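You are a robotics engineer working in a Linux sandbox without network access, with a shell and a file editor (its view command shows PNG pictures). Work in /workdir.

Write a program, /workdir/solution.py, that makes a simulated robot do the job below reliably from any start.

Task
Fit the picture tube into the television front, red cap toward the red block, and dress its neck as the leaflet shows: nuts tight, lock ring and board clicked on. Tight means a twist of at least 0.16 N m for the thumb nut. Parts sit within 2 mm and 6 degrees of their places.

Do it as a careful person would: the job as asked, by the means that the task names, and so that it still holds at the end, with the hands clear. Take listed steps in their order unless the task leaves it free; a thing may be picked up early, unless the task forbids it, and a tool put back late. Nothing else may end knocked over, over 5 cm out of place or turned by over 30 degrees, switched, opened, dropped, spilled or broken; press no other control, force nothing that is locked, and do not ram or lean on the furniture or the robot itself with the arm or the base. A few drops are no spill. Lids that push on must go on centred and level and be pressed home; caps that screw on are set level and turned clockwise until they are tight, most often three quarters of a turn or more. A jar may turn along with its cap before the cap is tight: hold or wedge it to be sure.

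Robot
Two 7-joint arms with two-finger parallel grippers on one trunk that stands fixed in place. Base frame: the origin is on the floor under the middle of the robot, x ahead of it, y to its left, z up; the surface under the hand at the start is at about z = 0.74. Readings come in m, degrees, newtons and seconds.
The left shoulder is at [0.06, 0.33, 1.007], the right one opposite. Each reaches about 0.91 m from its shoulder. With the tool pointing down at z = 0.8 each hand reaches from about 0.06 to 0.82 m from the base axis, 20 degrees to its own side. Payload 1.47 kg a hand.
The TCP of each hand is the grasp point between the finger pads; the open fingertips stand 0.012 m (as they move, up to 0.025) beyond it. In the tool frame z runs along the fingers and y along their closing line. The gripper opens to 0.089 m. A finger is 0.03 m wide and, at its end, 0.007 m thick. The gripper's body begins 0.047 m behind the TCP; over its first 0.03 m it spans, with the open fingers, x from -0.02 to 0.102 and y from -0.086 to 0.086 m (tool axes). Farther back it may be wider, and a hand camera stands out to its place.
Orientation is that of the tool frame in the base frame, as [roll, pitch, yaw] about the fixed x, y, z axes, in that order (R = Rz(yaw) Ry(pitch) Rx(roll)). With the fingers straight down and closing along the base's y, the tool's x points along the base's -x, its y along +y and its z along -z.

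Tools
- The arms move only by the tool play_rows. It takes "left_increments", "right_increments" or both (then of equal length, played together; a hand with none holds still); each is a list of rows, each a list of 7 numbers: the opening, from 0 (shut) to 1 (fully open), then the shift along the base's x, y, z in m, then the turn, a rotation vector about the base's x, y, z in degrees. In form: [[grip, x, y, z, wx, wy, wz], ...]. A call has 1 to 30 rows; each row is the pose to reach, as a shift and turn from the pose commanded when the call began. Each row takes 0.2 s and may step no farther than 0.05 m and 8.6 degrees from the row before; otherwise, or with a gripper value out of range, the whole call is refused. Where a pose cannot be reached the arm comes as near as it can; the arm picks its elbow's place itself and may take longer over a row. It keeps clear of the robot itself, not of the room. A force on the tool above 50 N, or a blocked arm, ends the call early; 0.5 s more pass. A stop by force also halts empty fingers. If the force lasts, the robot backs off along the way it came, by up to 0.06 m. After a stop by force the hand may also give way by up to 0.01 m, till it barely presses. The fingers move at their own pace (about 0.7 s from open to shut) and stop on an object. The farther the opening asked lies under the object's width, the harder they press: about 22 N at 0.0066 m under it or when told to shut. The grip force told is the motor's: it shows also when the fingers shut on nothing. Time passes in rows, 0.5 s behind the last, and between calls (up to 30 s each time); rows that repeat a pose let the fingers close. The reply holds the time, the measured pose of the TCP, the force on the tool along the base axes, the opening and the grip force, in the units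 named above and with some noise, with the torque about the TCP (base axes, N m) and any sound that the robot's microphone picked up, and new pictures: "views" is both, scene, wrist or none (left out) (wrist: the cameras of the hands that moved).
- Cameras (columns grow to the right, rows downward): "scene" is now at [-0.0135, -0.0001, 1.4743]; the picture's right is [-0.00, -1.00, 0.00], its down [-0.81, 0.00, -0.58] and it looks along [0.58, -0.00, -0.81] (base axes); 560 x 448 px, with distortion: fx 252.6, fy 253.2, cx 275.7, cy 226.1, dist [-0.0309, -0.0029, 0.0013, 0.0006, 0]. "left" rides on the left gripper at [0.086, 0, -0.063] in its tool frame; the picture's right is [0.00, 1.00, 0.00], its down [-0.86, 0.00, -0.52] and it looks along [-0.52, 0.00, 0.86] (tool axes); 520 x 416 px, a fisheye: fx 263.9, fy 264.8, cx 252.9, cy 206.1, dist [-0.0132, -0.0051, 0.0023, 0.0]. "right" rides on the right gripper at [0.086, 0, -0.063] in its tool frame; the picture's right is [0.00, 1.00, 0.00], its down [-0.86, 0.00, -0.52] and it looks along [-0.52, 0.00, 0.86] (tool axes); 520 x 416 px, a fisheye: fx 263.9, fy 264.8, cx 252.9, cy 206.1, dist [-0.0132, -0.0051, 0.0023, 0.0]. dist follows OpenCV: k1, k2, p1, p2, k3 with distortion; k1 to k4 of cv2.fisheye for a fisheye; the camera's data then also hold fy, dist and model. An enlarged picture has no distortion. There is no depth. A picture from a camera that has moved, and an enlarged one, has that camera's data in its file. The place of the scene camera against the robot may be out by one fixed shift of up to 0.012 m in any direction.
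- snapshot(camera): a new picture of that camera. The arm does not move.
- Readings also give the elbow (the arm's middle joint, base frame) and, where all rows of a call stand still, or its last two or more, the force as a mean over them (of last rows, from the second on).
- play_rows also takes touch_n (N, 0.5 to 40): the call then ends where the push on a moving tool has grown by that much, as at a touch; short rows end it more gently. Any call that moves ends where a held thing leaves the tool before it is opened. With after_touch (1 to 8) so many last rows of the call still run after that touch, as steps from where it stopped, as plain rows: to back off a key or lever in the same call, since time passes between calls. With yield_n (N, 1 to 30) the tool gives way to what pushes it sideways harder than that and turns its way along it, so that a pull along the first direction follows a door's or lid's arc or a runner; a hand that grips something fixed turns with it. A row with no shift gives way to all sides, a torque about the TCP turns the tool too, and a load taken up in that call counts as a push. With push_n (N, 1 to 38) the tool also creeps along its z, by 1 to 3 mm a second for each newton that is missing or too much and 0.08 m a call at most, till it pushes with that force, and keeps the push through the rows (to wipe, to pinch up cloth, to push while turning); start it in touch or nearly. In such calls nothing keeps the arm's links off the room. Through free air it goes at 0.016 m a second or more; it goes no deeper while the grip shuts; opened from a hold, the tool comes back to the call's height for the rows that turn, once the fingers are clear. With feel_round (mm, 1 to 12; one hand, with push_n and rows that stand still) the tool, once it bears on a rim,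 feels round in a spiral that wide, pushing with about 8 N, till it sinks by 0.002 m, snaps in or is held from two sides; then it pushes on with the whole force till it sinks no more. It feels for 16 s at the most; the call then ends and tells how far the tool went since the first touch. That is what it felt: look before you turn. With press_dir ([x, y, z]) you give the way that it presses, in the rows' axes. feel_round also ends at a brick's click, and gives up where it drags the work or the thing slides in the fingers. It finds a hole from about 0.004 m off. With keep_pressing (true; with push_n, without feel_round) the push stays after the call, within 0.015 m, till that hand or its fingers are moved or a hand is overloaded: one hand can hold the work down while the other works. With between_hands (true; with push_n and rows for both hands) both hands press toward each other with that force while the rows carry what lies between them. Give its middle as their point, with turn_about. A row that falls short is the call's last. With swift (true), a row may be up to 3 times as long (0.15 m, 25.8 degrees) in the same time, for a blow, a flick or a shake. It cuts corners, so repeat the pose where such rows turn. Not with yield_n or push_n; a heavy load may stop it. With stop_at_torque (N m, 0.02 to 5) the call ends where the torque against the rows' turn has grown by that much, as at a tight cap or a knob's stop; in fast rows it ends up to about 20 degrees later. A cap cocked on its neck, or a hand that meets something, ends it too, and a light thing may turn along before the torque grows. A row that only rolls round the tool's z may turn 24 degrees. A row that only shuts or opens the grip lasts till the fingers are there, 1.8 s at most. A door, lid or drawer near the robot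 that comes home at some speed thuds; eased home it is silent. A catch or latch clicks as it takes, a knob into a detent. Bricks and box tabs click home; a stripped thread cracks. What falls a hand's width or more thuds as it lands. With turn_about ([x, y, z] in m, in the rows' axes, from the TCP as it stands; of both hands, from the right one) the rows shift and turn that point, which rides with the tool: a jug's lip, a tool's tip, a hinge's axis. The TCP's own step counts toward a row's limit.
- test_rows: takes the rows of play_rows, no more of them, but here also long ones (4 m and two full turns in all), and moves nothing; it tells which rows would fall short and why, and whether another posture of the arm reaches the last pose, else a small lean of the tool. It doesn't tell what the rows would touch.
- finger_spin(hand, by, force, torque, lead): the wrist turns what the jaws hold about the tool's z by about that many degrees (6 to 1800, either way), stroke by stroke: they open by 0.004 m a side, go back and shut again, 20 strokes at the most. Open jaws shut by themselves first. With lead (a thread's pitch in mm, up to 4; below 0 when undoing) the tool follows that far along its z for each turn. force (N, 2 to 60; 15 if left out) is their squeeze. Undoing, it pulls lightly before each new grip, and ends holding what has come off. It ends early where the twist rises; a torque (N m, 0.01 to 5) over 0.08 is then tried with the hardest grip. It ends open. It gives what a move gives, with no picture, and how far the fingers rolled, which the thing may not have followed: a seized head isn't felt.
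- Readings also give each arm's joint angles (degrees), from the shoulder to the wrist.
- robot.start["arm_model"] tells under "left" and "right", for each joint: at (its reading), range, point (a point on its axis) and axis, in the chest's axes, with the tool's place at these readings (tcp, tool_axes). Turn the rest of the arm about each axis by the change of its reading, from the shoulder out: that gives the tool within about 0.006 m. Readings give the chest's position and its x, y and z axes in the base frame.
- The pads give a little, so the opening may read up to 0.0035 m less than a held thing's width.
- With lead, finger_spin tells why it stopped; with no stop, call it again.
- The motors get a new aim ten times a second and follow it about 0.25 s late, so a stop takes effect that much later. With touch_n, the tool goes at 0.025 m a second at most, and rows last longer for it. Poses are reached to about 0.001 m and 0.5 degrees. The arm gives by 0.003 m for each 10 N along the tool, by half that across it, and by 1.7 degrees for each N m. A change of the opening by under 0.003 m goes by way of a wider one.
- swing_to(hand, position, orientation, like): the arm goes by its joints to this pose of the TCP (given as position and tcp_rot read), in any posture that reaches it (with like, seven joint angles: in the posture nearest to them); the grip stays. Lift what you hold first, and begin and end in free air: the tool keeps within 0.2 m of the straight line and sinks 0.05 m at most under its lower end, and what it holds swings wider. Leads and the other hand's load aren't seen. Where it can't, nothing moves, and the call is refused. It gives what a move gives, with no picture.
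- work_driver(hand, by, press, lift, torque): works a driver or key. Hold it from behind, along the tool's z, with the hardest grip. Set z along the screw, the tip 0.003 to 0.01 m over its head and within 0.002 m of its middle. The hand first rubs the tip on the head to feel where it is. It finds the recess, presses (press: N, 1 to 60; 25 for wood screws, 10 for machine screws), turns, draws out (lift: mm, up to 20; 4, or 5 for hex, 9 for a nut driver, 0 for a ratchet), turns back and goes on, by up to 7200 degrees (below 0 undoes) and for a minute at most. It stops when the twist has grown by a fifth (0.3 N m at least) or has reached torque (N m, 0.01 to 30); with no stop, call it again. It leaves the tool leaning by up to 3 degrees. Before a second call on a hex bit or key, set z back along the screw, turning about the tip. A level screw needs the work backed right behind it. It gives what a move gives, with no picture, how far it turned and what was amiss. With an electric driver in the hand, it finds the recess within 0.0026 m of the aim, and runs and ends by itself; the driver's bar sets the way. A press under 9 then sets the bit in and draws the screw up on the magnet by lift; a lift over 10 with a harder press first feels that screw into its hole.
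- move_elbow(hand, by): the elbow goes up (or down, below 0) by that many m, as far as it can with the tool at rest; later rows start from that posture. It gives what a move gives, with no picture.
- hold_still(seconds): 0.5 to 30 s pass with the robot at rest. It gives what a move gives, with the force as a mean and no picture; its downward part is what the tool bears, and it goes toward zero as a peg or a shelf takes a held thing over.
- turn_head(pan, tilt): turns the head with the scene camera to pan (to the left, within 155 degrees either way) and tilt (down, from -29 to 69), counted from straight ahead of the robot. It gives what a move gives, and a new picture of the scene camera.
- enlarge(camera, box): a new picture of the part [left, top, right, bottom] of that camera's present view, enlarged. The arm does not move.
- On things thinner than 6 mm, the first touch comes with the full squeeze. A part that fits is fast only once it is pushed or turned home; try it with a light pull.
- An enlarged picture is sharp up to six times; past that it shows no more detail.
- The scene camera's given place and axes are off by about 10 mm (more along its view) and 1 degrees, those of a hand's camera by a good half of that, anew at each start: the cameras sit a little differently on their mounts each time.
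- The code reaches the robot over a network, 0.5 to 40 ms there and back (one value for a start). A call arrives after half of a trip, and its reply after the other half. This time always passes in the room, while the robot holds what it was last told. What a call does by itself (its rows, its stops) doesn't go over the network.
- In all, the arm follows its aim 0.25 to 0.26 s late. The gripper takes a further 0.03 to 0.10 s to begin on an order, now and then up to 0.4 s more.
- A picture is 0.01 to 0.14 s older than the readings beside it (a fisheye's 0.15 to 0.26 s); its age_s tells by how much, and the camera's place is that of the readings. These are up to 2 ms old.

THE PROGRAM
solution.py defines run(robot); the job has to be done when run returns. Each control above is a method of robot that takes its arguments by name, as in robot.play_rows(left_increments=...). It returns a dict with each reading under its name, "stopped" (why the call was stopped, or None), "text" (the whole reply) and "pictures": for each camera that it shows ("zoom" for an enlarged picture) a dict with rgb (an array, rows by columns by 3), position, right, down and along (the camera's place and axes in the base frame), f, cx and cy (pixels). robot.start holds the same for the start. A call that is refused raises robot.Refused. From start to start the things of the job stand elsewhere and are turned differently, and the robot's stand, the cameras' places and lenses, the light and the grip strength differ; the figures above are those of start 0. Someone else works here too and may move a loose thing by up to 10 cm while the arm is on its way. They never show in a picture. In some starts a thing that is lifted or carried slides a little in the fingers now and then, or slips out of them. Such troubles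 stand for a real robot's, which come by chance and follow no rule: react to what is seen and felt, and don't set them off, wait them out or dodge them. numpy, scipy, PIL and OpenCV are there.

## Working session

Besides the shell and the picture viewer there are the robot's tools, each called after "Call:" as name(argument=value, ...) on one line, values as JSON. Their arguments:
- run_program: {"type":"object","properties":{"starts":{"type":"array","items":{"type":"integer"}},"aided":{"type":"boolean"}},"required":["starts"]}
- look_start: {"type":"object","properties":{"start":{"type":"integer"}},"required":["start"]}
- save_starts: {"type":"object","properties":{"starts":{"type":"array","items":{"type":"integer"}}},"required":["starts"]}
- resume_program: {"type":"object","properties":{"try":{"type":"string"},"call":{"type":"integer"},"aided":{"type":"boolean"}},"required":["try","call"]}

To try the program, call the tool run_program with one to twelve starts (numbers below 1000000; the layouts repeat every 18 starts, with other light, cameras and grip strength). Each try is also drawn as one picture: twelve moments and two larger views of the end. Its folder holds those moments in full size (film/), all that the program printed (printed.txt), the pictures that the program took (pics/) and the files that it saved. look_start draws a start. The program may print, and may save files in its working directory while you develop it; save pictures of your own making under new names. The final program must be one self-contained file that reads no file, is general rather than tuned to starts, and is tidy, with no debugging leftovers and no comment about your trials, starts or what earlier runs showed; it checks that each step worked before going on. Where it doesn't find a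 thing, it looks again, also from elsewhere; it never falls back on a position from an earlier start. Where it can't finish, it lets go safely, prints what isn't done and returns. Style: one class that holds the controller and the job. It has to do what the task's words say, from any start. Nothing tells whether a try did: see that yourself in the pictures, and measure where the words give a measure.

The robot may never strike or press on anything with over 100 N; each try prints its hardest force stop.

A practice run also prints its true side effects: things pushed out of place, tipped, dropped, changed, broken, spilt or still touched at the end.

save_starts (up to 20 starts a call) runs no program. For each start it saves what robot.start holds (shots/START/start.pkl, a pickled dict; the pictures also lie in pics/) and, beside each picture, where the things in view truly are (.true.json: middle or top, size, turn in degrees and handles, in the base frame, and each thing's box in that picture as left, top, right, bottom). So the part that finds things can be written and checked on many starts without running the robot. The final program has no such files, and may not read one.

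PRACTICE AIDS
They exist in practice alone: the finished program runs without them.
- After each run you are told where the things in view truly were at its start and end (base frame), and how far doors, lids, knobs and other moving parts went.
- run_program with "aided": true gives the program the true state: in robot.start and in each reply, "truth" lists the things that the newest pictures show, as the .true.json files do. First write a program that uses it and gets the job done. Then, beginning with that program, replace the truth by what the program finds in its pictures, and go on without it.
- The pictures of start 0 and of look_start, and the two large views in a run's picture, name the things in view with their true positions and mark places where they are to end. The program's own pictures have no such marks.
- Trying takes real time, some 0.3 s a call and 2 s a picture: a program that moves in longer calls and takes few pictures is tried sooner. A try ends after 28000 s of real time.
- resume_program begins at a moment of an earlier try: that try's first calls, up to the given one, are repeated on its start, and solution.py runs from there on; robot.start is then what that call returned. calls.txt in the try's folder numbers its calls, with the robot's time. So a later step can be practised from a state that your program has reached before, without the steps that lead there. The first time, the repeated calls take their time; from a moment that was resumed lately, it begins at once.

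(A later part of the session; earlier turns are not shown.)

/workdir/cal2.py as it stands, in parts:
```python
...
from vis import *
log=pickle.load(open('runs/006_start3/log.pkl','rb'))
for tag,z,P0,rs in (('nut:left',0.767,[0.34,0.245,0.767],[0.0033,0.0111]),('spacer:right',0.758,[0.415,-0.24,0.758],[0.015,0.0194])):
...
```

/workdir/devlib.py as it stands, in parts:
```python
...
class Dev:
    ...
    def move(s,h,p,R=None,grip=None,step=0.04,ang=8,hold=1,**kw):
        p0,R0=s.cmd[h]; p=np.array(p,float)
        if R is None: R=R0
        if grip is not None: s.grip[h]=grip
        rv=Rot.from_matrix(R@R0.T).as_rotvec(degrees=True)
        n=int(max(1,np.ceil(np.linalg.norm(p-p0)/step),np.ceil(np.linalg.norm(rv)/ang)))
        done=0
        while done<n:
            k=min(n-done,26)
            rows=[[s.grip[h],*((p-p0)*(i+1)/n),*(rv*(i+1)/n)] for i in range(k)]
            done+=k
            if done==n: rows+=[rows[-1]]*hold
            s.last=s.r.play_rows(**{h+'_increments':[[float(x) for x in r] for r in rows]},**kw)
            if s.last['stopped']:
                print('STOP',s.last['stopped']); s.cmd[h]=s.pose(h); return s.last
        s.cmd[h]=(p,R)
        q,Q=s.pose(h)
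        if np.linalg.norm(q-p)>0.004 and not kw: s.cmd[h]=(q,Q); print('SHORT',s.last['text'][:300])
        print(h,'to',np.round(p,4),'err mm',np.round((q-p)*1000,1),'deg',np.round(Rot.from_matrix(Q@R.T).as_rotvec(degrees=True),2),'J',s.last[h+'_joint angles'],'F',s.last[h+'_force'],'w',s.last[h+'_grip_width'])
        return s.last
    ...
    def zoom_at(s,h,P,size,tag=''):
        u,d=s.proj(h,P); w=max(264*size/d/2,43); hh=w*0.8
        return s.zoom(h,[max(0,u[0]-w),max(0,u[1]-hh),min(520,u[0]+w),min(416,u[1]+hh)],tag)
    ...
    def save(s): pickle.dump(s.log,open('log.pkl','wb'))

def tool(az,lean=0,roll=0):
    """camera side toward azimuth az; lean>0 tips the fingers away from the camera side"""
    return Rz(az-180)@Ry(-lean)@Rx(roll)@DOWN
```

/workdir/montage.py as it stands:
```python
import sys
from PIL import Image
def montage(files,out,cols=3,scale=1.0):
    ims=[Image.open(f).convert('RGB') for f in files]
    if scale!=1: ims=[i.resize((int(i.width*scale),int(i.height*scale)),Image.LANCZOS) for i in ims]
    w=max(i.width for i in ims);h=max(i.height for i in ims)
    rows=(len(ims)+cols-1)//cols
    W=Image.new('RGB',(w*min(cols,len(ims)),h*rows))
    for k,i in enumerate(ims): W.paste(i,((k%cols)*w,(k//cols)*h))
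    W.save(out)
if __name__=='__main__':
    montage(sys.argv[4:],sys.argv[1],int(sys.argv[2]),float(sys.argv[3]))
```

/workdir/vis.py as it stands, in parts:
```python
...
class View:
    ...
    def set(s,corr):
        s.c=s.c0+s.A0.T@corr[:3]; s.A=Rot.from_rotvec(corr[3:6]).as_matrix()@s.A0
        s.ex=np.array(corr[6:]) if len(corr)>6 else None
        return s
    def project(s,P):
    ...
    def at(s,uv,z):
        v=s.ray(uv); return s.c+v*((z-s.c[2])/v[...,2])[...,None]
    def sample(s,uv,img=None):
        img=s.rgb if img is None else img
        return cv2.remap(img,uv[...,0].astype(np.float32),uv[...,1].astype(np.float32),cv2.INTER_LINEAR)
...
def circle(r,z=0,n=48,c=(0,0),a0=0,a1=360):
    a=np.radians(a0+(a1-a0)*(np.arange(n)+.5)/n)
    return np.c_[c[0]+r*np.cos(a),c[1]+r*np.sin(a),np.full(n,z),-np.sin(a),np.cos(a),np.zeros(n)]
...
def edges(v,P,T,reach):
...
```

```bash
cd /workdir; cut -c1-85 runs/007*/printed.txt | head -80; sed -i "s/006_start3/007_start3/; s/(('nut:left',0.767,\[0.34,0.245,0.767\],\[0.0034,0.0113\]),\(.*\)):/(\1,):/" cal3.py; python3 cal3.py
```

```text
left to [0.34 0.4  1.05] err mm [ 0.2 -0.6  0.2] deg [ 0.09 -0.05  0.2 ] J [9.6, -39.
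right to [ 0.415 -0.266  0.915] err mm [ 0.2 -0.3 -0.1] deg [ 0.   0.2 -0.1] J [38.9,
   drift [0.  0.  0.1]
right to [ 0.365 -0.326  0.865] err mm [-0.3  0.6 -0.4] deg [ 0.   0.1 -0. ] J [32.4,
   drift [ 0.   0.  -0.2]
SHORT t: 11.1
left_position: [0.3404, 0.3993, 1.0504]
left_tcp_rot: [179.9, 0.2, -119.9]
left_force: [-0.5, 0.2, 0.4]
left_moment: [0.0, 0.01, -0.01]
left_grip_width: 0.0886
left_finger_force: 0.1
left_joint angles: [9.6, -39.8, -16.6, 135.9, -10.8, 82.8, -121.8]
left_elbow: [-0.0843, 0.372, 1.2625]
right
right to [ 0.465 -0.226  0.865] err mm [-2.2  1.7 -3. ] deg [-0.   0.2 -0. ] J [45.3,
   drift [0.  0.  0.1]
SHORT t: 13.7
left_position: [0.3406, 0.3989, 1.0504]
left_tcp_rot: [179.9, 0.2, -119.9]
left_force: [1.0, -0.3, -0.1]
left_moment: [0.0, 0.01, 0.0]
left_grip_width: 0.0886
left_finger_force: 0.1
left_joint angles: [9.7, -39.8, -16.6, 135.9, -10.8, 82.8, -121.8]
left_elbow: [-0.0843, 0.372, 1.2625]
right_
right to [ 0.415  -0.2924  0.9082] err mm [ 0.1 -3.1  2.5] deg [ 0.2  -0.19  0.07] J 
   drift [0.  0.2 0. ]
right to [ 0.3951 -0.2567  0.875 ] err mm [1.7 1.  0.4] deg [ 0.01  0.14 -0.1 ] J [38
   drift [0.  0.1 0.1]
right to [ 0.389 -0.24   0.875] err mm [2.6 1.3 0.9] deg [ 0.1  0.1 -0.1] J [33.1, -1
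   drift [-0.1 -0.1 -0.1]
right to [ 0.3983 -0.2201  0.875 ] err mm [2.2 0.6 0.7] deg [ 0.22  0.05 -0.2 ] J [26
   drift [-0.2 -0.1  0. ]
right to [ 0.389  -0.2563  0.8771] err mm [ 1.5  0.6 -0.1] deg [-0.1  0.1 -0.1] J [32
   drift [ 0.2 -0.1  0. ]
right to [ 0.3879 -0.2544  0.8771] err mm [1.2 1.1 1.3] deg [ 0.17 -0.1  -0.  ] J [40
   drift [0. 0. 0.]
right to [ 0.4349 -0.2567  0.875 ] err mm [2.2 1.7 0.7] deg [-0.27 -0.17 -0.  ] J [49
   drift [0.  0.2 0.1]
right to [ 0.445 -0.266  0.875] err mm [2.1 1.1 0.9] deg [-0.2  0.2 -0. ] J [43.1, -8
right to [ 0.415 -0.266  0.875] err mm [2.2 0.8 0.7] deg [-0.2 -0.   0.1] J [41.7, -1
   drift [0.2 0.  0.1]
right to [ 0.385 -0.266  0.875] err mm [2.4 0.9 1.2] deg [-0.2 -0.   0.1] J [39.9, -2
right to [ 0.415 -0.266  0.875] err mm [1.6 0.6 1.9] deg [-0.2  0.1  0.1] J [41.4, -1
   drift [-0.2  0.   0.1]
right to [ 0.415 -0.236  0.875] err mm [1.9 0.4 1.9] deg [-0.3 -0.   0.1] J [43.4, -1
right to [ 0.415 -0.266  0.875] err mm [2.8 1.  1.3] deg [-0.2 -0.  -0. ] J [41.0, -1
   drift [ 0.   0.1 -0.1]
right to [ 0.415 -0.296  0.875] err mm [ 1.8  1.3 -1.4] deg [-0.2 -0.   0.1] J [38.5,
right to [ 0.415 -0.266  0.875] err mm [ 0.6  1.2 -0.8] deg [-0.3 -0.   0.1] J [40.5,
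   drift [ 0.  -0.1  0.1]
right to [ 0.415 -0.266  0.905] err mm [ 0.9  1.8 -0.3] deg [-0.2 -0.   0.1] J [42.5,
right to [ 0.415 -0.266  0.875] err mm [0.6 2.8 0.7] deg [-0.2  0.1  0.1] J [42.8, -1
   drift [0.1 0.  0.2]
right to [ 0.415 -0.266  0.845] err mm [ 1.   2.1 -0.4] deg [-0.3  0.1  0.1] J [43.4,
right to [ 0.415 -0.266  0.875] err mm [2.2 1.6 0. ] deg [-0.2 -0.   0.1] J [42.4, -1
   drift [-0.2  0.  -0.3]
right to [ 0.4637 -0.223   0.92  ] err mm [0.6 2.  0.4] deg [-0.3  0.1  0.1] J [45.8,
step 0.02
right to [ 0.4637 -0.223   0.9   ] err mm [0.6 0.6 0.9] deg [-0.2 -0.   0.1] J [45.6,
right to [ 0.4017 -0.1687  0.92  ] err mm [2.  0.5 0.9] deg [-0.3 -0.   0.1] J [48.4,
step 0.02
right to [ 0.4017 -0.1687  0.9   ] err mm [2.6 0.7 1.8] deg [-0.2 -0.   0.1] J [48.3,
right to [ 0.4607 -0.1771  0.92  ] err mm [ 2.7  0.1 -0.3] deg [-0.2  0.1  0.1] J [46
step 0.02
right to [ 0.4607 -0.1771  0.9   ] err mm [2.1 0.7 1.2] deg [-0.2 -0.   0.1] J [46.7,
SHORT t: 64.7
left_position: [0.3405, 0.3991, 1.0503]
left_tcp_rot: [179.9, 0.2, -119.9]
left_force: [-0.4, -0.4, 0.0]
left_moment: [0.01, 0.01, 0.0]
left_grip_width: 0.0886
left_finger_force: 0.1
left_joint angles: [9.7, -39.8, -16.7, 135.9, -10.8, 82.8, -121.8]
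left_elbow: [-0.0843, 0.372, 1.2625]
right
right to [ 0.4935 -0.1684  0.92  ] err mm [0.8 4.2 0.4] deg [-0.2  0.1  0.1] J [46.3,
step 0.005
pic [-4.12 -0.9   7.33] [ 0.28 -0.08  0.02] [ 0.41539 -0.24067  0.75798]
[[ 0.05  0.11  0.    0.04  0.07 -0.02  0.01 -0.16 -0.03  0.19  0.01 -0.05
  -0.14 -0.04 -0.07  0.03]
 [-0.13 -0.01  0.11  0.09  0.07 -0.12 -0.1   0.02  0.21 -0.14  0.13 -0.07
   0.03 -0.07 -0.05  0.03]]
toolpos [-4.43  0.66  7.05] [-0.15 -0.13  0.1 ] [ 0.41499 -0.23978  0.75891]
[[ 0.04  0.05 -0.11 -0.02  0.01  0.13 -0.09 -0.07  0.07  0.03 -0.16 -0.11
   0.26 -0.21  0.15  0.02]
 [-0.11 -0.11  0.07  0.16 -0.03 -0.04  0.14 -0.15  0.22 -0.13  0.1   0.16
  -0.24  0.08 -0.01 -0.1 ]]
tool [-4.88  0.86  7.35] [-0.25 -0.25 -0.01] [ 0.415   -0.23969  0.75861]
[[ 0.04 -0.04 -0.19  0.    0.04  0.13 -0.05 -0.12  0.05  0.12 -0.16 -0.08
   0.24 -0.23  0.16  0.07]
 [-0.04 -0.11  0.06  0.12 -0.04 -0.08  0.11 -0.11  0.15 -0.15  0.1   0.18
  -0.22  0.09  0.02 -0.07]]
[ 0.28 -0.4  -0.3 ] [-0.05 -0.02 -0.08] 0.248
[ 0.18 -0.6   0.1 ] [-0.05 -0.05 -0.08] 0.259
[ 0.58 -0.5  -0.1 ] [-0.04 -0.03 -0.07] 0.236
[ 0.21 -0.36 -0.04] [-0.06  0.   -0.06] 0.247
[ 0.57 -0.57 -0.35] [-0.04  0.05 -0.08] 0.235
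[ 0.39 -0.89 -0.45] [-0.    0.03 -0.1 ] 0.245
[ 0.69 -1.09 -0.5 ] [-0.01  0.03 -0.04] 0.256
[ 0.54 -0.3   0.3 ] [-0.09 -0.02 -0.05] 0.244
[ 0.46 -0.69 -0.28] [-0.04  0.05 -0.05] 0.232
[ 0.46 -0.78 -0.25] [-0.07  0.05 -0.1 ] 0.243
[ 0.55 -0.62 -0.3 ] [-0.07  0.03 -0.11] 0.231
[ 0.45 -0.72  0.1 ] [-0.08  0.05 -0.12] 0.261
[-0.05 -0.32 -0.2 ] [-0.08  0.02 -0.1 ] 0.249
[ 0.55 -0.72 -0.1 ] [-0.08  0.03 -0.12] 0.246
[ 0.15 -0.62 -0.2 ] [-0.08  0.03 -0.11] 0.234
[ 0.45 -0.52 -0.4 ] [-0.09  0.06 -0.13] 0.231
```

```bash
cd /workdir; sed -i 's/>0.004 and not kw/>0.008 and not kw/' devlib.py; python3 - <<'E'
import numpy as np
np.save('corr3_right',np.r_[np.array([-4.12,-0.9,7.33])/1000,np.radians([0.28,-0.08,0.02])])
E
cat > e.py <<'E'
def run(robot):
    d=Dev(robot)
    def view(h,cam,az,lean,shots,via=None,roll=0):
        R=tool(az,lean,roll)
        p=np.array(cam)-R@np.array([0.086,0,-0.063])
        if via: 
            q=d.cmd[h][0]
            d.move(h,[q[0],q[1],via],hold=0); d.move(h,[p[0],p[1],via],R,hold=0)
        d.move(h,p,R,hold=5)
        for P,size,tag in shots: d.zoom_at(h,P,size,tag)
    d.move('right',[0.35,-0.35,1.05],tool(90))
    N=[0.34,0.245,0.767]
    nut=[(N,0.04,'nut')]
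    view('left',[0.34,0.185,0.98],270,0,nut,1.02)
    view('left',[0.39,0.245,0.93],270,0,nut)
    view('left',[0.29,0.145,0.93],270,0,nut)
    view('left',[0.34,0.195,0.94],270,20,nut)
    # front
    F=[0.465,0.015,0.76]
    view('left',[0.465,0.0,1.05],270,0,[(F,0.25,'front_top')],1.02)
    view('left',[0.40,0.085,0.93],270,0,[([0.40,0.097,0.77],0.05,'stud_top'),([0.40,0.015,0.76],0.08,'block_top')])
    view('left',[0.40,-0.02,0.86],270,30,[([0.40,0.097,0.77],0.05,'stud_side'),([0.53,0.097,0.77],0.05,'stud_side2')])
    # tube
    T=[0.485,0.275,0.78]
    view('left',[0.485,0.275,1.08],270,0,[(T,0.22,'tube_top'),([0.485,0.275,0.93],0.04,'tip_top')],1.05)
    view('left',[0.42,0.355,0.95],360,0,[([0.419,0.357,0.775],0.05,'ear_top'),(N,0.04,'nut')],1.05)
    view('left',[0.40,0.245,0.95],360,0,nut,1.05)
    view('left',[0.34,0.305,0.95],450,0,nut,1.05)
    view('left',[0.45,0.415,0.95],450,0,[([0.45,0.415,0.77],0.08,'board_top')],1.05)
    view('left',[0.485,0.56,0.86],450,45,[([0.485,0.275,0.84],0.22,'tube_side'),([0.485,0.275,0.91],0.06,'tip_side'),([0.485,0.275,0.79],0.11,'body_side'),([0.45,0.415,0.76],0.08,'board_side')],1.0)
    view('left',[0.45,0.60,0.81],450,45,[([0.45,0.415,0.76],0.08,'board_side2'),([0.34,0.365,0.757],0.04,'nut_side')])
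    d.move('left',[0.4,0.45,1.05],tool(400))
    Y=[0.535,-0.2,0.78];C=[0.567,-0.4,0.755]
    view('right',[0.535,-0.2,0.99],90,0,[(Y,0.08,'yoke_top')],1.0)
    view('right',[0.567,-0.4,1.0],90,0,[(C,0.16,'coil_top')])
    view('right',[0.34,-0.38,0.93],90,0,[([0.34,-0.38,0.755],0.06,'lock_top'),([0.34,-0.31,0.755],0.07,'ring_top')])
    view('right',[0.45,-0.45,0.92],-90,0,[(C,0.16,'coil_obl')],1.0)
    view('right',[0.535,-0.42,0.84],-90,40,[(Y,0.09,'yoke_side'),([0.415,-0.31,0.755],0.07,'ring_side')])
    view('right',[0.50,-0.58,0.85],-90,30,[(C,0.16,'coil_side'),([0.34,-0.38,0.755],0.06,'lock_side')])
    d.save()
E
cat devlib.py e.py > solution.py
```

```text
(no output)
```

Call:
run_program(starts=[3])

```text
start 3: the program ran to its end; ended at 85 s after 73 calls; force stops 0; side effects: none; picture: runs/008_start3/film.png
truly, at the start (base frame, m): television front middle [0.465, 0.015, 0.764], turned -90.0 degrees; picture tube middle [0.485, 0.275, 0.839], turned -90.0 degrees; degaussing coil middle [0.567, -0.4, 0.755], turned 65.0 degrees; deflection yoke middle [0.535, -0.2, 0.781], turned -90.0 degrees; purple magnet ring middle [0.34, -0.24, 0.756], turned 0.0 degrees; purple magnet ring middle [0.415, -0.31, 0.756], turned 0.0 degrees; red magnet ring middle [0.415, -0.17, 0.756], turned 0.0 degrees; red magnet ring middle [0.34, -0.31, 0.756], turned 0.0 degrees; blue magnet ring middle [0.415, -0.38, 0.756], turned 0.0 degrees; blue magnet ring middle [0.34, -0.17, 0.756], turned 0.0 degrees; spacer ring middle [0.415, -0.24, 0.756], turned -90.0 degrees; thumb nut middle [0.34, 0.365, 0.757], turned -90.0 degrees; thumb nut middle [0.34, 0.305, 0.757], turned -90.0 degrees; thumb nut middle [0.34, 0.245, 0.757], turned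 -90.0 degrees; thumb nut middle [0.352, 0.183, 0.757], turned -63.0 degrees; lock ring middle [0.34, -0.38, 0.753], turned -90.0 degrees
truly, at the end (base frame, m): television front middle [0.465, 0.015, 0.764], turned -90.0 degrees; picture tube middle [0.485, 0.275, 0.839], turned -90.0 degrees; degaussing coil middle [0.567, -0.4, 0.755], turned 65.0 degrees; deflection yoke middle [0.535, -0.2, 0.781], turned -90.0 degrees; purple magnet ring middle [0.34, -0.24, 0.756], turned 0.0 degrees; purple magnet ring middle [0.415, -0.31, 0.756], turned 0.0 degrees; red magnet ring middle [0.415, -0.17, 0.756], turned 0.0 degrees; red magnet ring middle [0.34, -0.31, 0.756], turned 0.0 degrees; blue magnet ring middle [0.415, -0.38, 0.756], turned 0.0 degrees; blue magnet ring middle [0.34, -0.17, 0.756], turned 0.0 degrees; spacer ring middle [0.415, -0.24, 0.756], turned -90.0 degrees; thumb nut middle [0.34, 0.365, 0.757], turned -90.0 degrees; thumb nut middle [0.34, 0.305, 0.757], turned -90.0 degrees; thumb nut middle [0.34, 0.245, 0.757], turned -90.0 degrees; thumb nut middle [0.352, 0.183, 0.757], turned -63.0 degrees; lock ring middle [0.34, -0.38, 0.753], turned -90.0 degrees
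 err mm [-1.  -0.2 -0.6] deg [-0.   0.1  0.3] J [33.4, 4.3, -28.7, 119.4, 2.5, 57.0, -86.8] F [-1.0, 0.3, 0.3] w 0.0886
right to [ 0.567 -0.486  0.937] err mm [-0.1  0.  -0.5] deg [-0.   0.1  0.3] J [18.3, 16.4, -39.3, 105.5, 11.7, 62.3, -115.6] F [-0.4, 0.4, 0.3] w 0.0886
right to [ 0.34  -0.466  0.867] err mm [-0.7  0.3 -0.1] deg [-0.   0.2  0.3] J [10.2, -27.7, -37.2, 156.1, -21.9, 48.9, -99.1] F [-0.1, 0.1, 0.2] w 0.0886
right to [ 0.34  -0.466  1.   ] err mm [-2. -1.  0.] deg [-0.   0.   0.3] J [10.8, -38.8, -29.4, 140.7, -18.6, 75.0, -98.3] F [-0.1, -0.5, 0.3] w 0.0886
SHORT t: 83.1
left_position: [0.4003, 0.4507, 1.0495]
left_tcp_rot: [-180.0, 0.0, 40.1]
left_force: [0.3, 0.6, 0.9]
left_moment: [-0.01, 0.02, -0.05]
left_grip_width: 0.0886
left_finger_force: 0.1
left_joint angles: [-53.0, -26.4, 27.0, 125.6, 11.8, 78.5, 9.2]
left_elbow: [0.0261, 0.2447, 1.289]
right_pos
right to [ 0.45  -0.364  1.   ] err mm [-20.1 -18.   -1. ] deg [-3.00e-02 -1.00e-01 -3.23e+01] J [130.8, -114.1, -27.0, 120.8, -81.1, 155.2, -175.3] F [-0.1, 0.2, -0.2] w 0.0886
SHORT t: 83.8
left_position: [0.4005, 0.4501, 1.0495]
left_tcp_rot: [-180.0, 0.0, 40.1]
left_force: [1.0, -0.1, 0.0]
left_moment: [-0.02, -0.02, 0.0]
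left_grip_width: 0.0886
left_finger_force: 0.0
left_joint angles: [-52.9, -26.4, 27.0, 125.6, 11.9, 78.5, 9.2]
left_elbow: [0.0261, 0.2447, 1.289]
right_pos
right to [ 0.45  -0.364  0.857] err mm [-20.2 -17.9 142.8] deg [ -0.13  -0.07 -32.4 ] J [130.8, -114.0, -27.0, 120.7, -81.0, 155.2, -175.2] F [-1.4, 0.2, 0.6] w 0.0886
SHORT t: 84.6
left_position: [0.4005, 0.4501, 1.0495]
left_tcp_rot: [-180.0, 0.0, 40.1]
left_force: [-0.1, 0.4, -0.2]
left_moment: [0.02, 0.03, 0.03]
left_grip_width: 0.0886
left_finger_force: 0.1
left_joint angles: [-52.9, -26.4, 27.0, 125.6, 11.9, 78.5, 9.2]
left_elbow: [0.0261, 0.2447, 1.289]
right_pos
right to [ 0.535  -0.3136  0.847 ] err mm [-105.2  -68.3  152.8] deg [-39.04  11.24 -31.09] J [130.8, -114.0, -27.0, 120.7, -81.0, 155.2, -175.2] F [-0.4, 0.1, 0.9] w 0.0886
SHORT t: 85.3
left_position: [0.4005, 0.4501, 1.0495]
left_tcp_rot: [-180.0, 0.0, 40.1]
left_force: [0.0, -0.1, -0.1]
left_moment: [0.02, 0.01, -0.02]
left_grip_width: 0.0886
left_finger_force: 0.0
left_joint angles: [-52.9, -26.4, 27.0, 125.6, 11.9, 78.5, 9.2]
left_elbow: [0.0261, 0.2447, 1.289]
right_po
right to [ 0.5    -0.474   0.8384] err mm [-70.2  92.1 161.4] deg [-29.31   8.41 -31.67] J [130.8, -114.0, -27.0, 120.7, -81.0, 155.2, -175.2] F [0.2, 0.3, 0.3] w 0.0886
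```

```bash
cd /workdir; grep -E "STOP|SHORT" runs/008*/printed.txt;  python3 montage.py pics/m.png 7 0.5 runs/008_start3/pics/*zoom*.png
```

```text
SHORT t: 83.1
SHORT t: 83.8
SHORT t: 84.6
SHORT t: 85.3
```

View /workdir/pics/m.png

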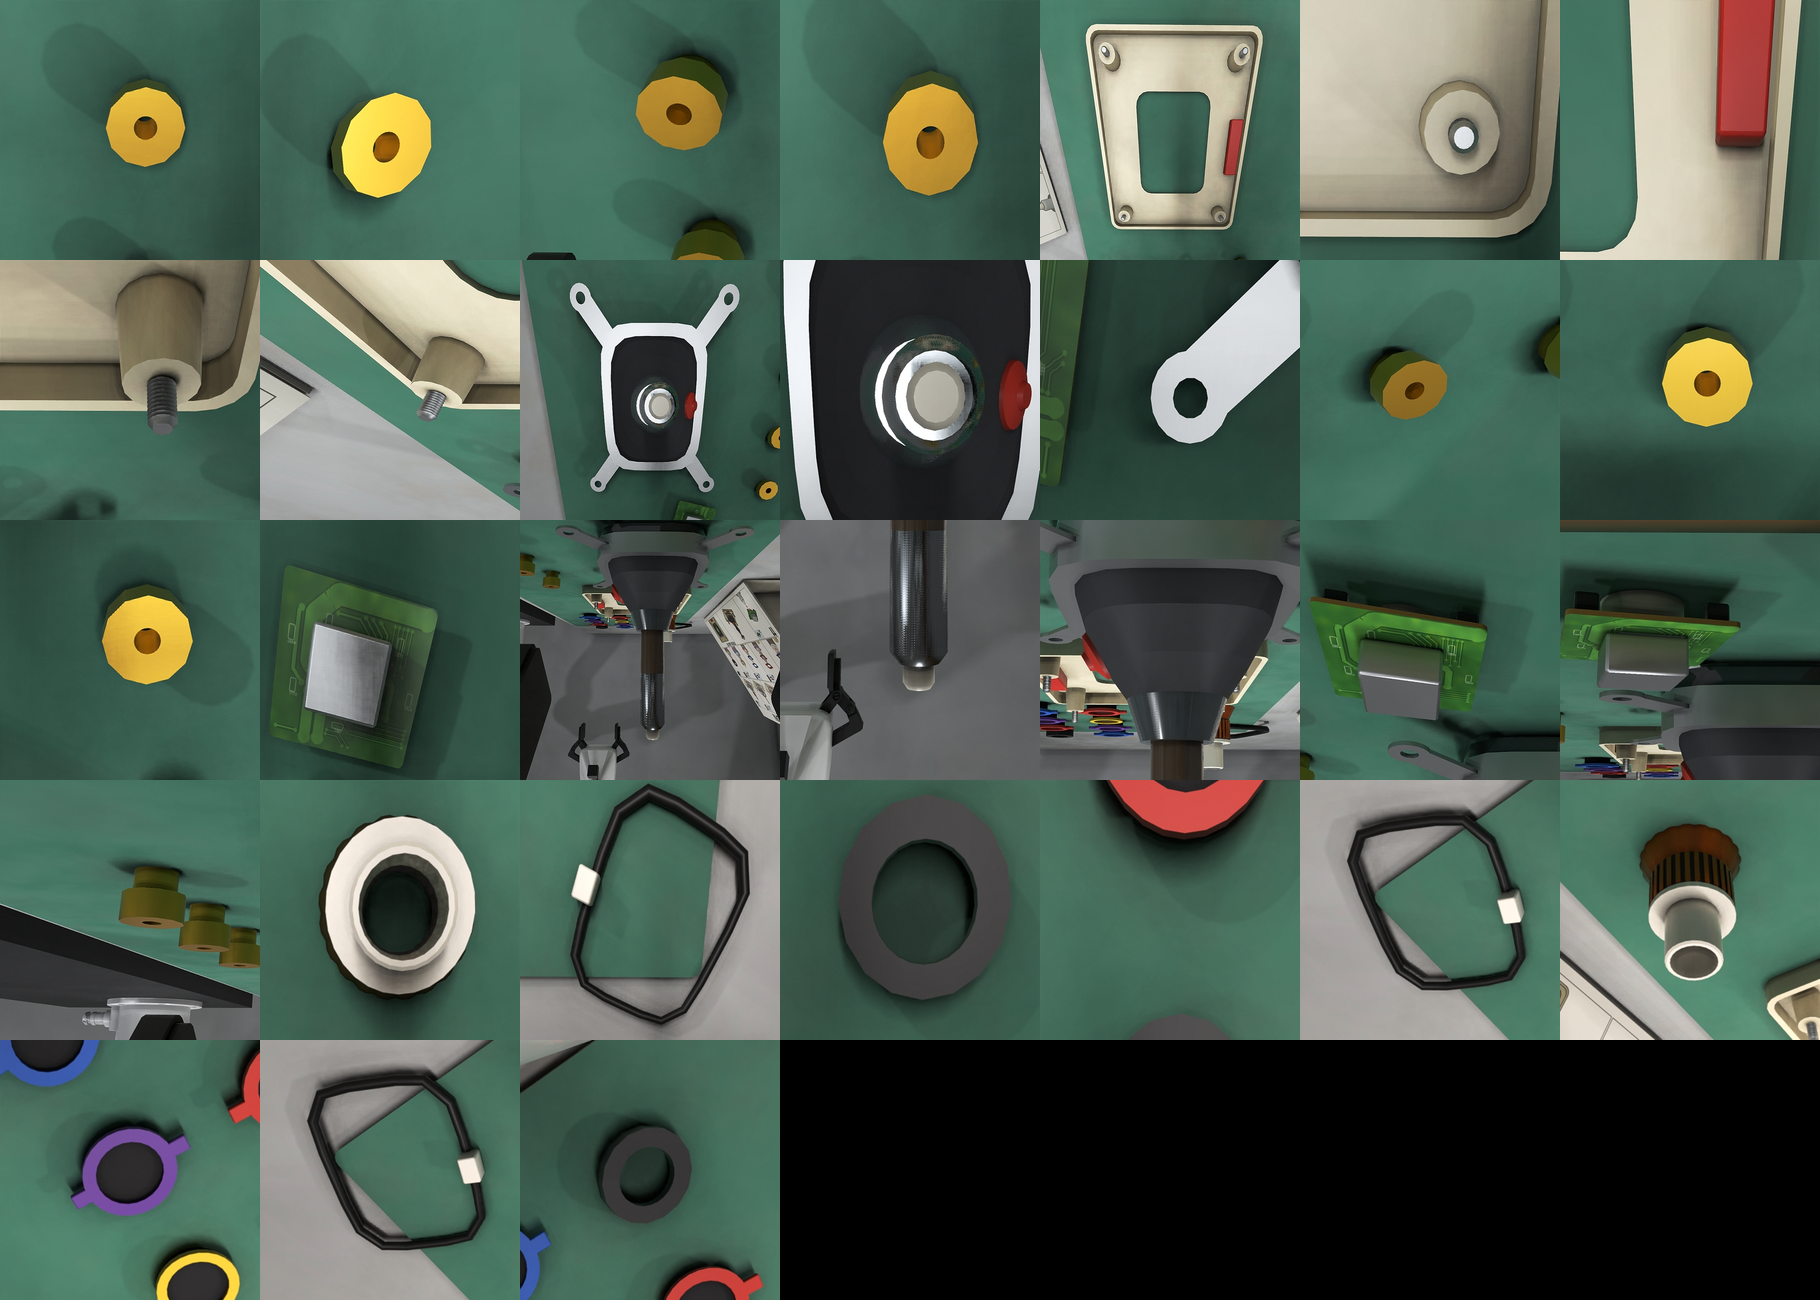

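```bash
cd /workdir; cat > meas.py <<'E'
import pickle,sys
from vis import *
log=pickle.load(open('runs/008_start3/log.pkl','rb'))
def calib():
    h='left';z=0.767;P0=[0.34,0.245,0.767]
    L=[l for l in log if l['tag']=='nut:left']
    V=[View(l['pic'],np.load('corr3_'+h+'.npy')) for l in L]
    obs=[]
    for v in V:
        x=np.r_[P0[:2],0.0034,0.0113]
        def mod(x): return np.vstack([circle(x[2],z,48,x[:2]),circle(x[3],z,96,x[:2])])
        for reach in(10,6,4,4):
            M=mod(x); e,n,w=edges(v,M[:,:3],M[:,3:],reach)
            r=least_squares(lambda x:((v.project(mod(x)[:,:3])-e)*n).sum(1),x,x_scale=1e-3,loss='soft_l1'); x=r.x
        obs.append(v.project(np.r_[x[:2],z]))
    def cen(x):
        return np.array([v.set(x[:6]).at(o,x[8])[:2]-x[6:8] for v,o in zip(V,obs)])
    r=least_squares(lambda x:np.r_[cen(x).ravel()/1e-4,x[:3]/0.005,x[3:6]/0.01,(x[8]-0.767)/0.0003],np.r_[np.zeros(6),P0],x_scale=1e-3)
    print(np.round(r.x[:3]*1000,2),np.round(np.degrees(r.x[3:6]),2),np.round(r.x[6:],5)); print(np.round(cen(r.x)*1000,2).T)
    np.save('corr3_left',r.x[:6])
def get(tag):
    l=[l for l in log if l['tag'].split(':')[0]==tag][0]
    return View(l['pic'],np.load('corr3_'+l['tag'].split(':')[1]+'.npy'))
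def plane(v,o,a,b,half,step,title='',N=760,vo=0):
    g=np.linspace(-half,half,N)/1000; X,Y=np.meshgrid(g,-g)
    P=np.array(o)+X[...,None]*np.array(a)+(Y[...,None]+vo/1000)*np.array(b)
    im=v.sample(v.project(P)); im=(255*(im/255.)**0.7).astype(np.uint8).copy(); ov=im.copy()
    for k in range(-int((half+abs(vo))//step),int((half+abs(vo))//step)+1):
        u=int(round((k*step+half)/(2*half)*(N-1))); w=int(round((half-k*step+vo)/(2*half)*(N-1)))
        cv2.line(ov,(u,0),(u,N),(255,0,255),1); cv2.line(ov,(0,w),(N,w),(255,0,255),1)
        cv2.putText(im,str(k*step),(u+2,N-4),0,0.38,(255,255,0),1);cv2.putText(im,str(k*step),(2,w-2),0,0.38,(255,255,0),1)
        cv2.putText(ov,str(k*step),(u+2,N-4),0,0.38,(255,255,0),1);cv2.putText(ov,str(k*step),(2,w-2),0,0.38,(255,255,0),1)
    im=cv2.addWeighted(im,0.65,ov,0.35,0); cv2.putText(im,title,(40,20),0,0.6,(0,255,255),2)
    return im
def sheet(ims,cols,out='pics/m.png'):
    h=max(i.shape[0] for i in ims);w=max(i.shape[1] for i in ims)
    W=np.zeros((h*((len(ims)+cols-1)//cols),w*cols,3),np.uint8)
    for k,i in enumerate(ims): W[k//cols*h:k//cols*h+i.shape[0],k%cols*w:k%cols*w+i.shape[1]]=i
    cv2.imwrite(out,W[...,::-1])
X,Y,Z=np.eye(3)
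if __name__=='__main__':
    calib()
    b=np.array([-0.0005,0.0001,0])
    F=np.array([0.465,0.015,0.747])+b; T=np.array([0.485,0.275,0.747])+b
    sheet([plane(get('front_top'),F+[0,0,0.016],X,Y,115,10,'front z16'),
      plane(get('stud_top'),F+[0,0,0.035]+[-0.065,0.08,0],X,Y,28,5,'stud top z35 about (-65,80)'),
      plane(get('stud_side'),F+[-0.066,0.082,0],X,Z,25,5,'stud side',vo=20),
      plane(get('tube_side'),T,X,Z,100,10,'tube side',vo=95)],2)
    sheet([plane(get('tube_top'),T+[0,0,0.022],X,Y,100,10,'tube z22'),
      plane(get('ear_top'),T+[-0.065,0.08,0.022],X,Y,25,5,'ear z22 about (-65,80)'),
      plane(get('tip_side'),T,X,Z,25,5,'tip side',vo=170),
      plane(get('body_side'),T,X,Z,55,5,'body side',vo=55)],2,'pics/m2.png')
E
python3 meas.py
```

```text
[-6.6   2.25 -3.5 ] [ 0.29 -0.27  0.21] [0.33961 0.24509 0.76716]
[[ 0.15  0.   -0.01 -0.   -0.01 -0.14  0.01]
 [-0.04 -0.01 -0.02  0.06 -0.04 -0.1   0.15]]
```

View /workdir/pics/m.png

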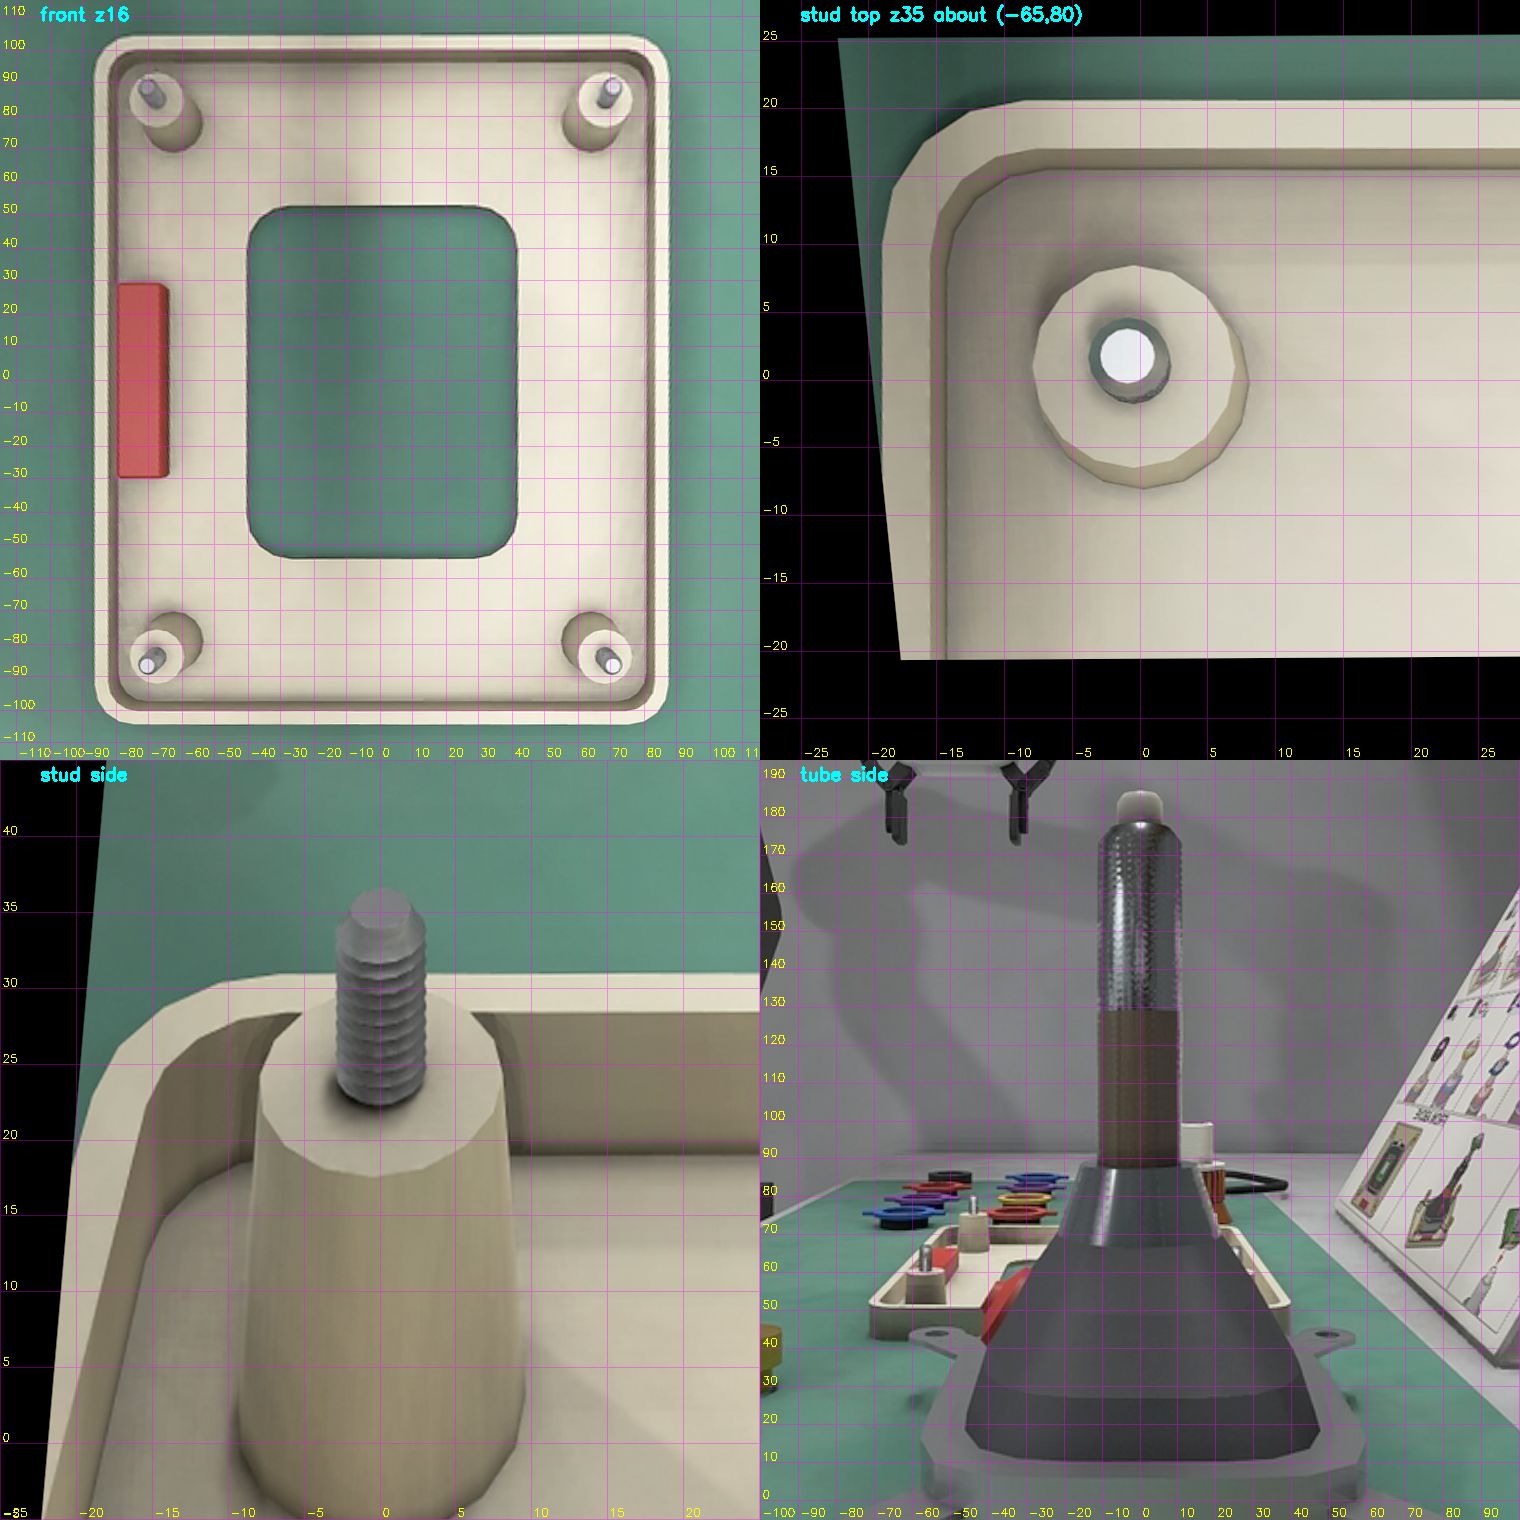

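View /workdir/pics/m2.png

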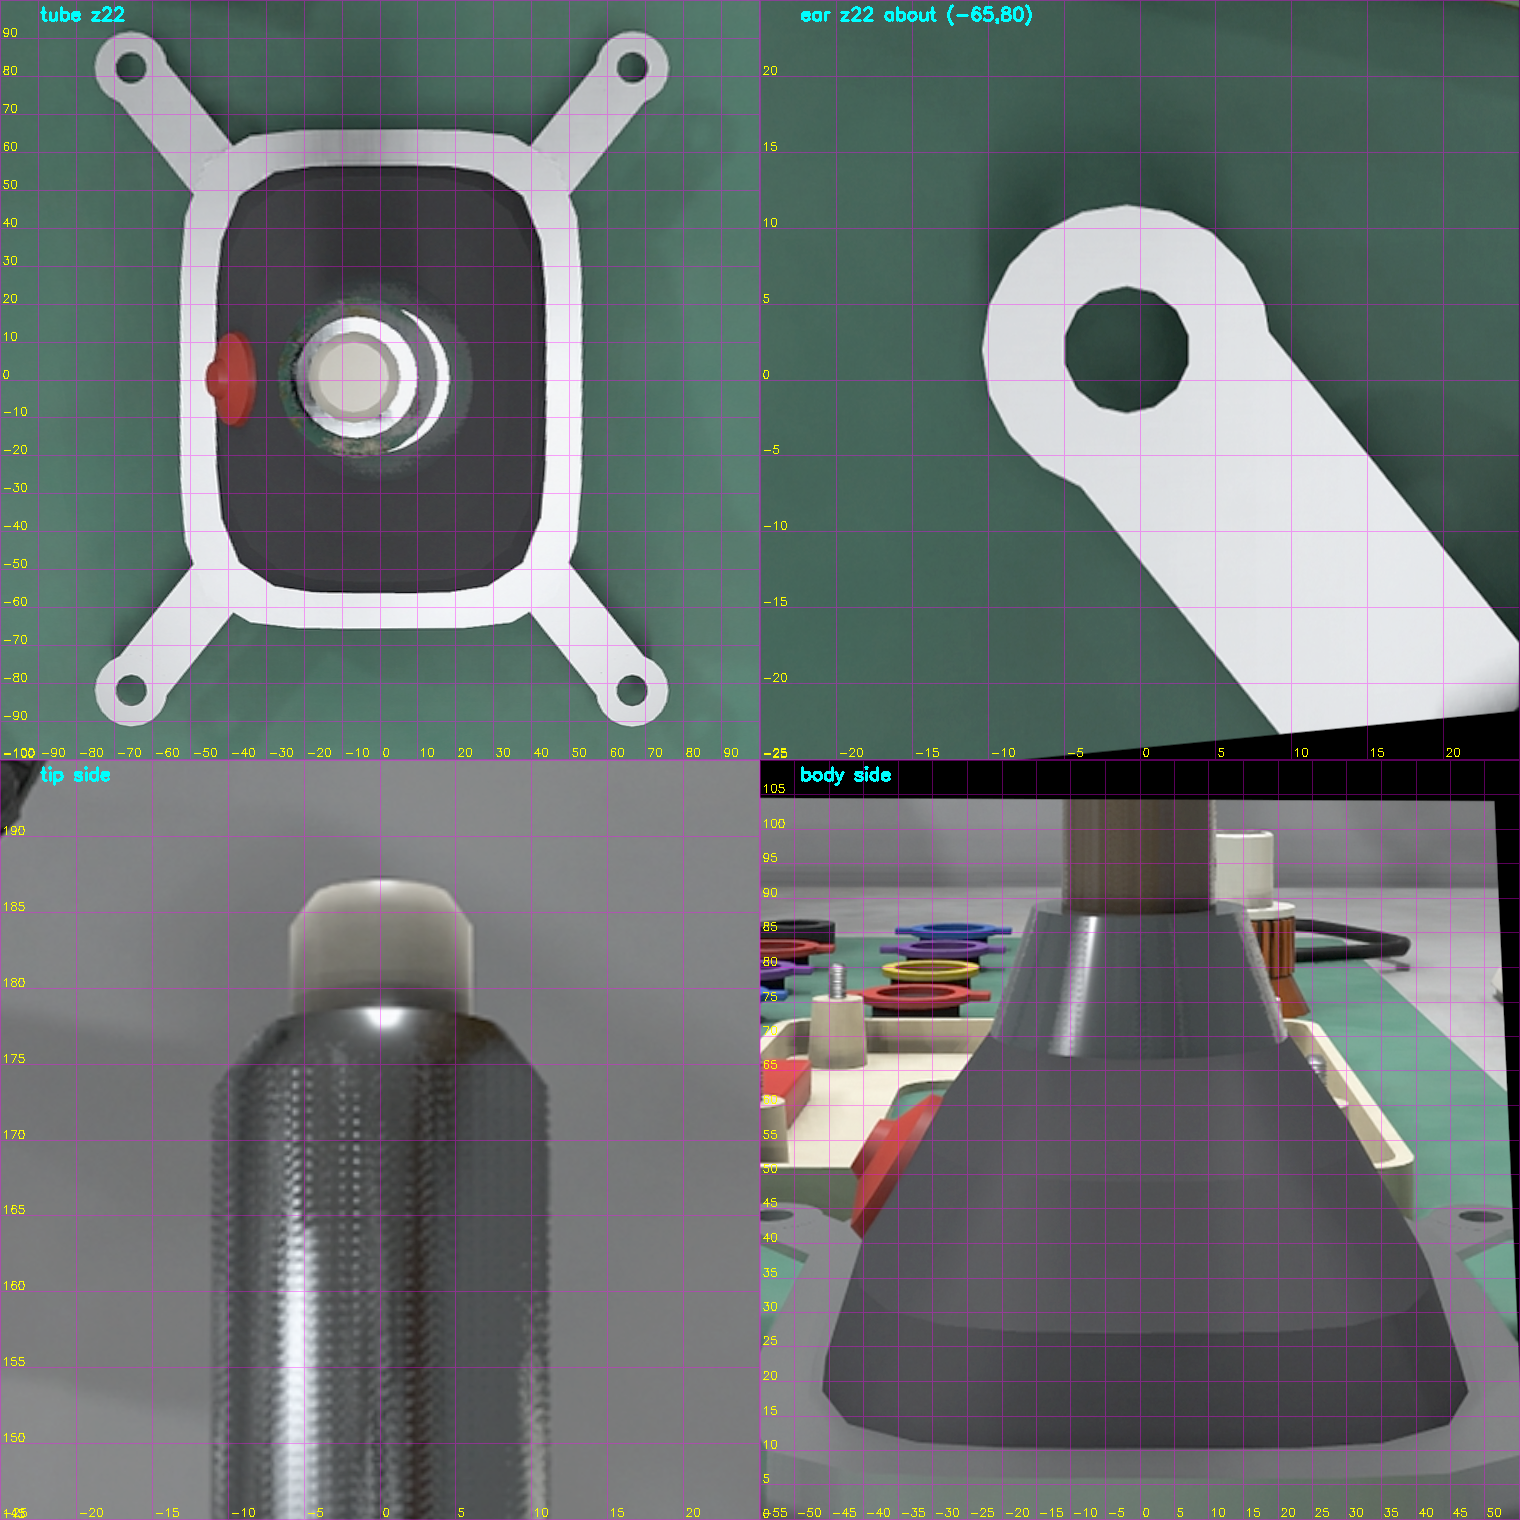

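```bash
cd /workdir; cat > meas2.py <<'E'
from meas import *
b=np.array([0.0004,-0.0007,0]); bl=np.array([-0.0004,0.0001,0])
Yk=np.array([0.535,-0.2,0.747])+b; C=np.array([0.567,-0.4,0.747])+b
v=get('yoke_side'); d=Yk-v.c; d[2]=0; d/=np.linalg.norm(d); s=np.cross(d,Z)
a=np.radians(65);U=np.array([np.cos(a),np.sin(a),0]);W=np.cross(Z,U)
sheet([plane(get('yoke_top'),Yk+[0,0,0.068],X,Y,25,5,'yoke z68'),
 plane(v,Yk,s,Z,55,5,'yoke side',vo=35),
 plane(get('coil_top'),C+[0,0,0.003],U,W,75,10,'coil z3'),
 plane(get('coil_obl'),C+[0,0,0.003],U,W,75,10,'coil z3 obl')],2)
B=np.array([0.45,0.415,0.747])
sheet([plane(get('lock_top'),np.array([0.34,-0.38,0.76])+b,X,Y,25,5,'lock z13'),
 plane(get('ring_side'),np.array([0.415,-0.31,0.758])+b,X,Y,30,5,'ring z11'),
 plane(get('board_top'),B+[0,0,0.012],X,Y,40,5,'board z12'),
 plane(get('board_side2'),B,X,Z,40,5,'board side',vo=10),
 ],2,'pics/m2.png')
sheet([plane(get('nut_side'),np.array([0.34,0.365,0.747])+bl,X,Z,25,5,'nut side',vo=10),plane(get('board_side'),B+[0,0,0.012],X,Y,40,5,'board z12 obl'),],2,'pics/m3.png')
print(get('board_top').c,get('board_side').c,get('board_side2').c,get('coil_top').c,get('coil_obl').c,v.c)
E
python3 meas2.py
```

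```text
[0.4448     0.41411411 0.95586723] [0.47699978 0.56415279 0.86433841] [0.44210042 0.60385596 0.81473681] [ 0.56257188 -0.403535    0.99257239] [ 0.38880157 -0.45518315  1.05596302] [ 0.38880228 -0.45518227  1.0559636 ]
```

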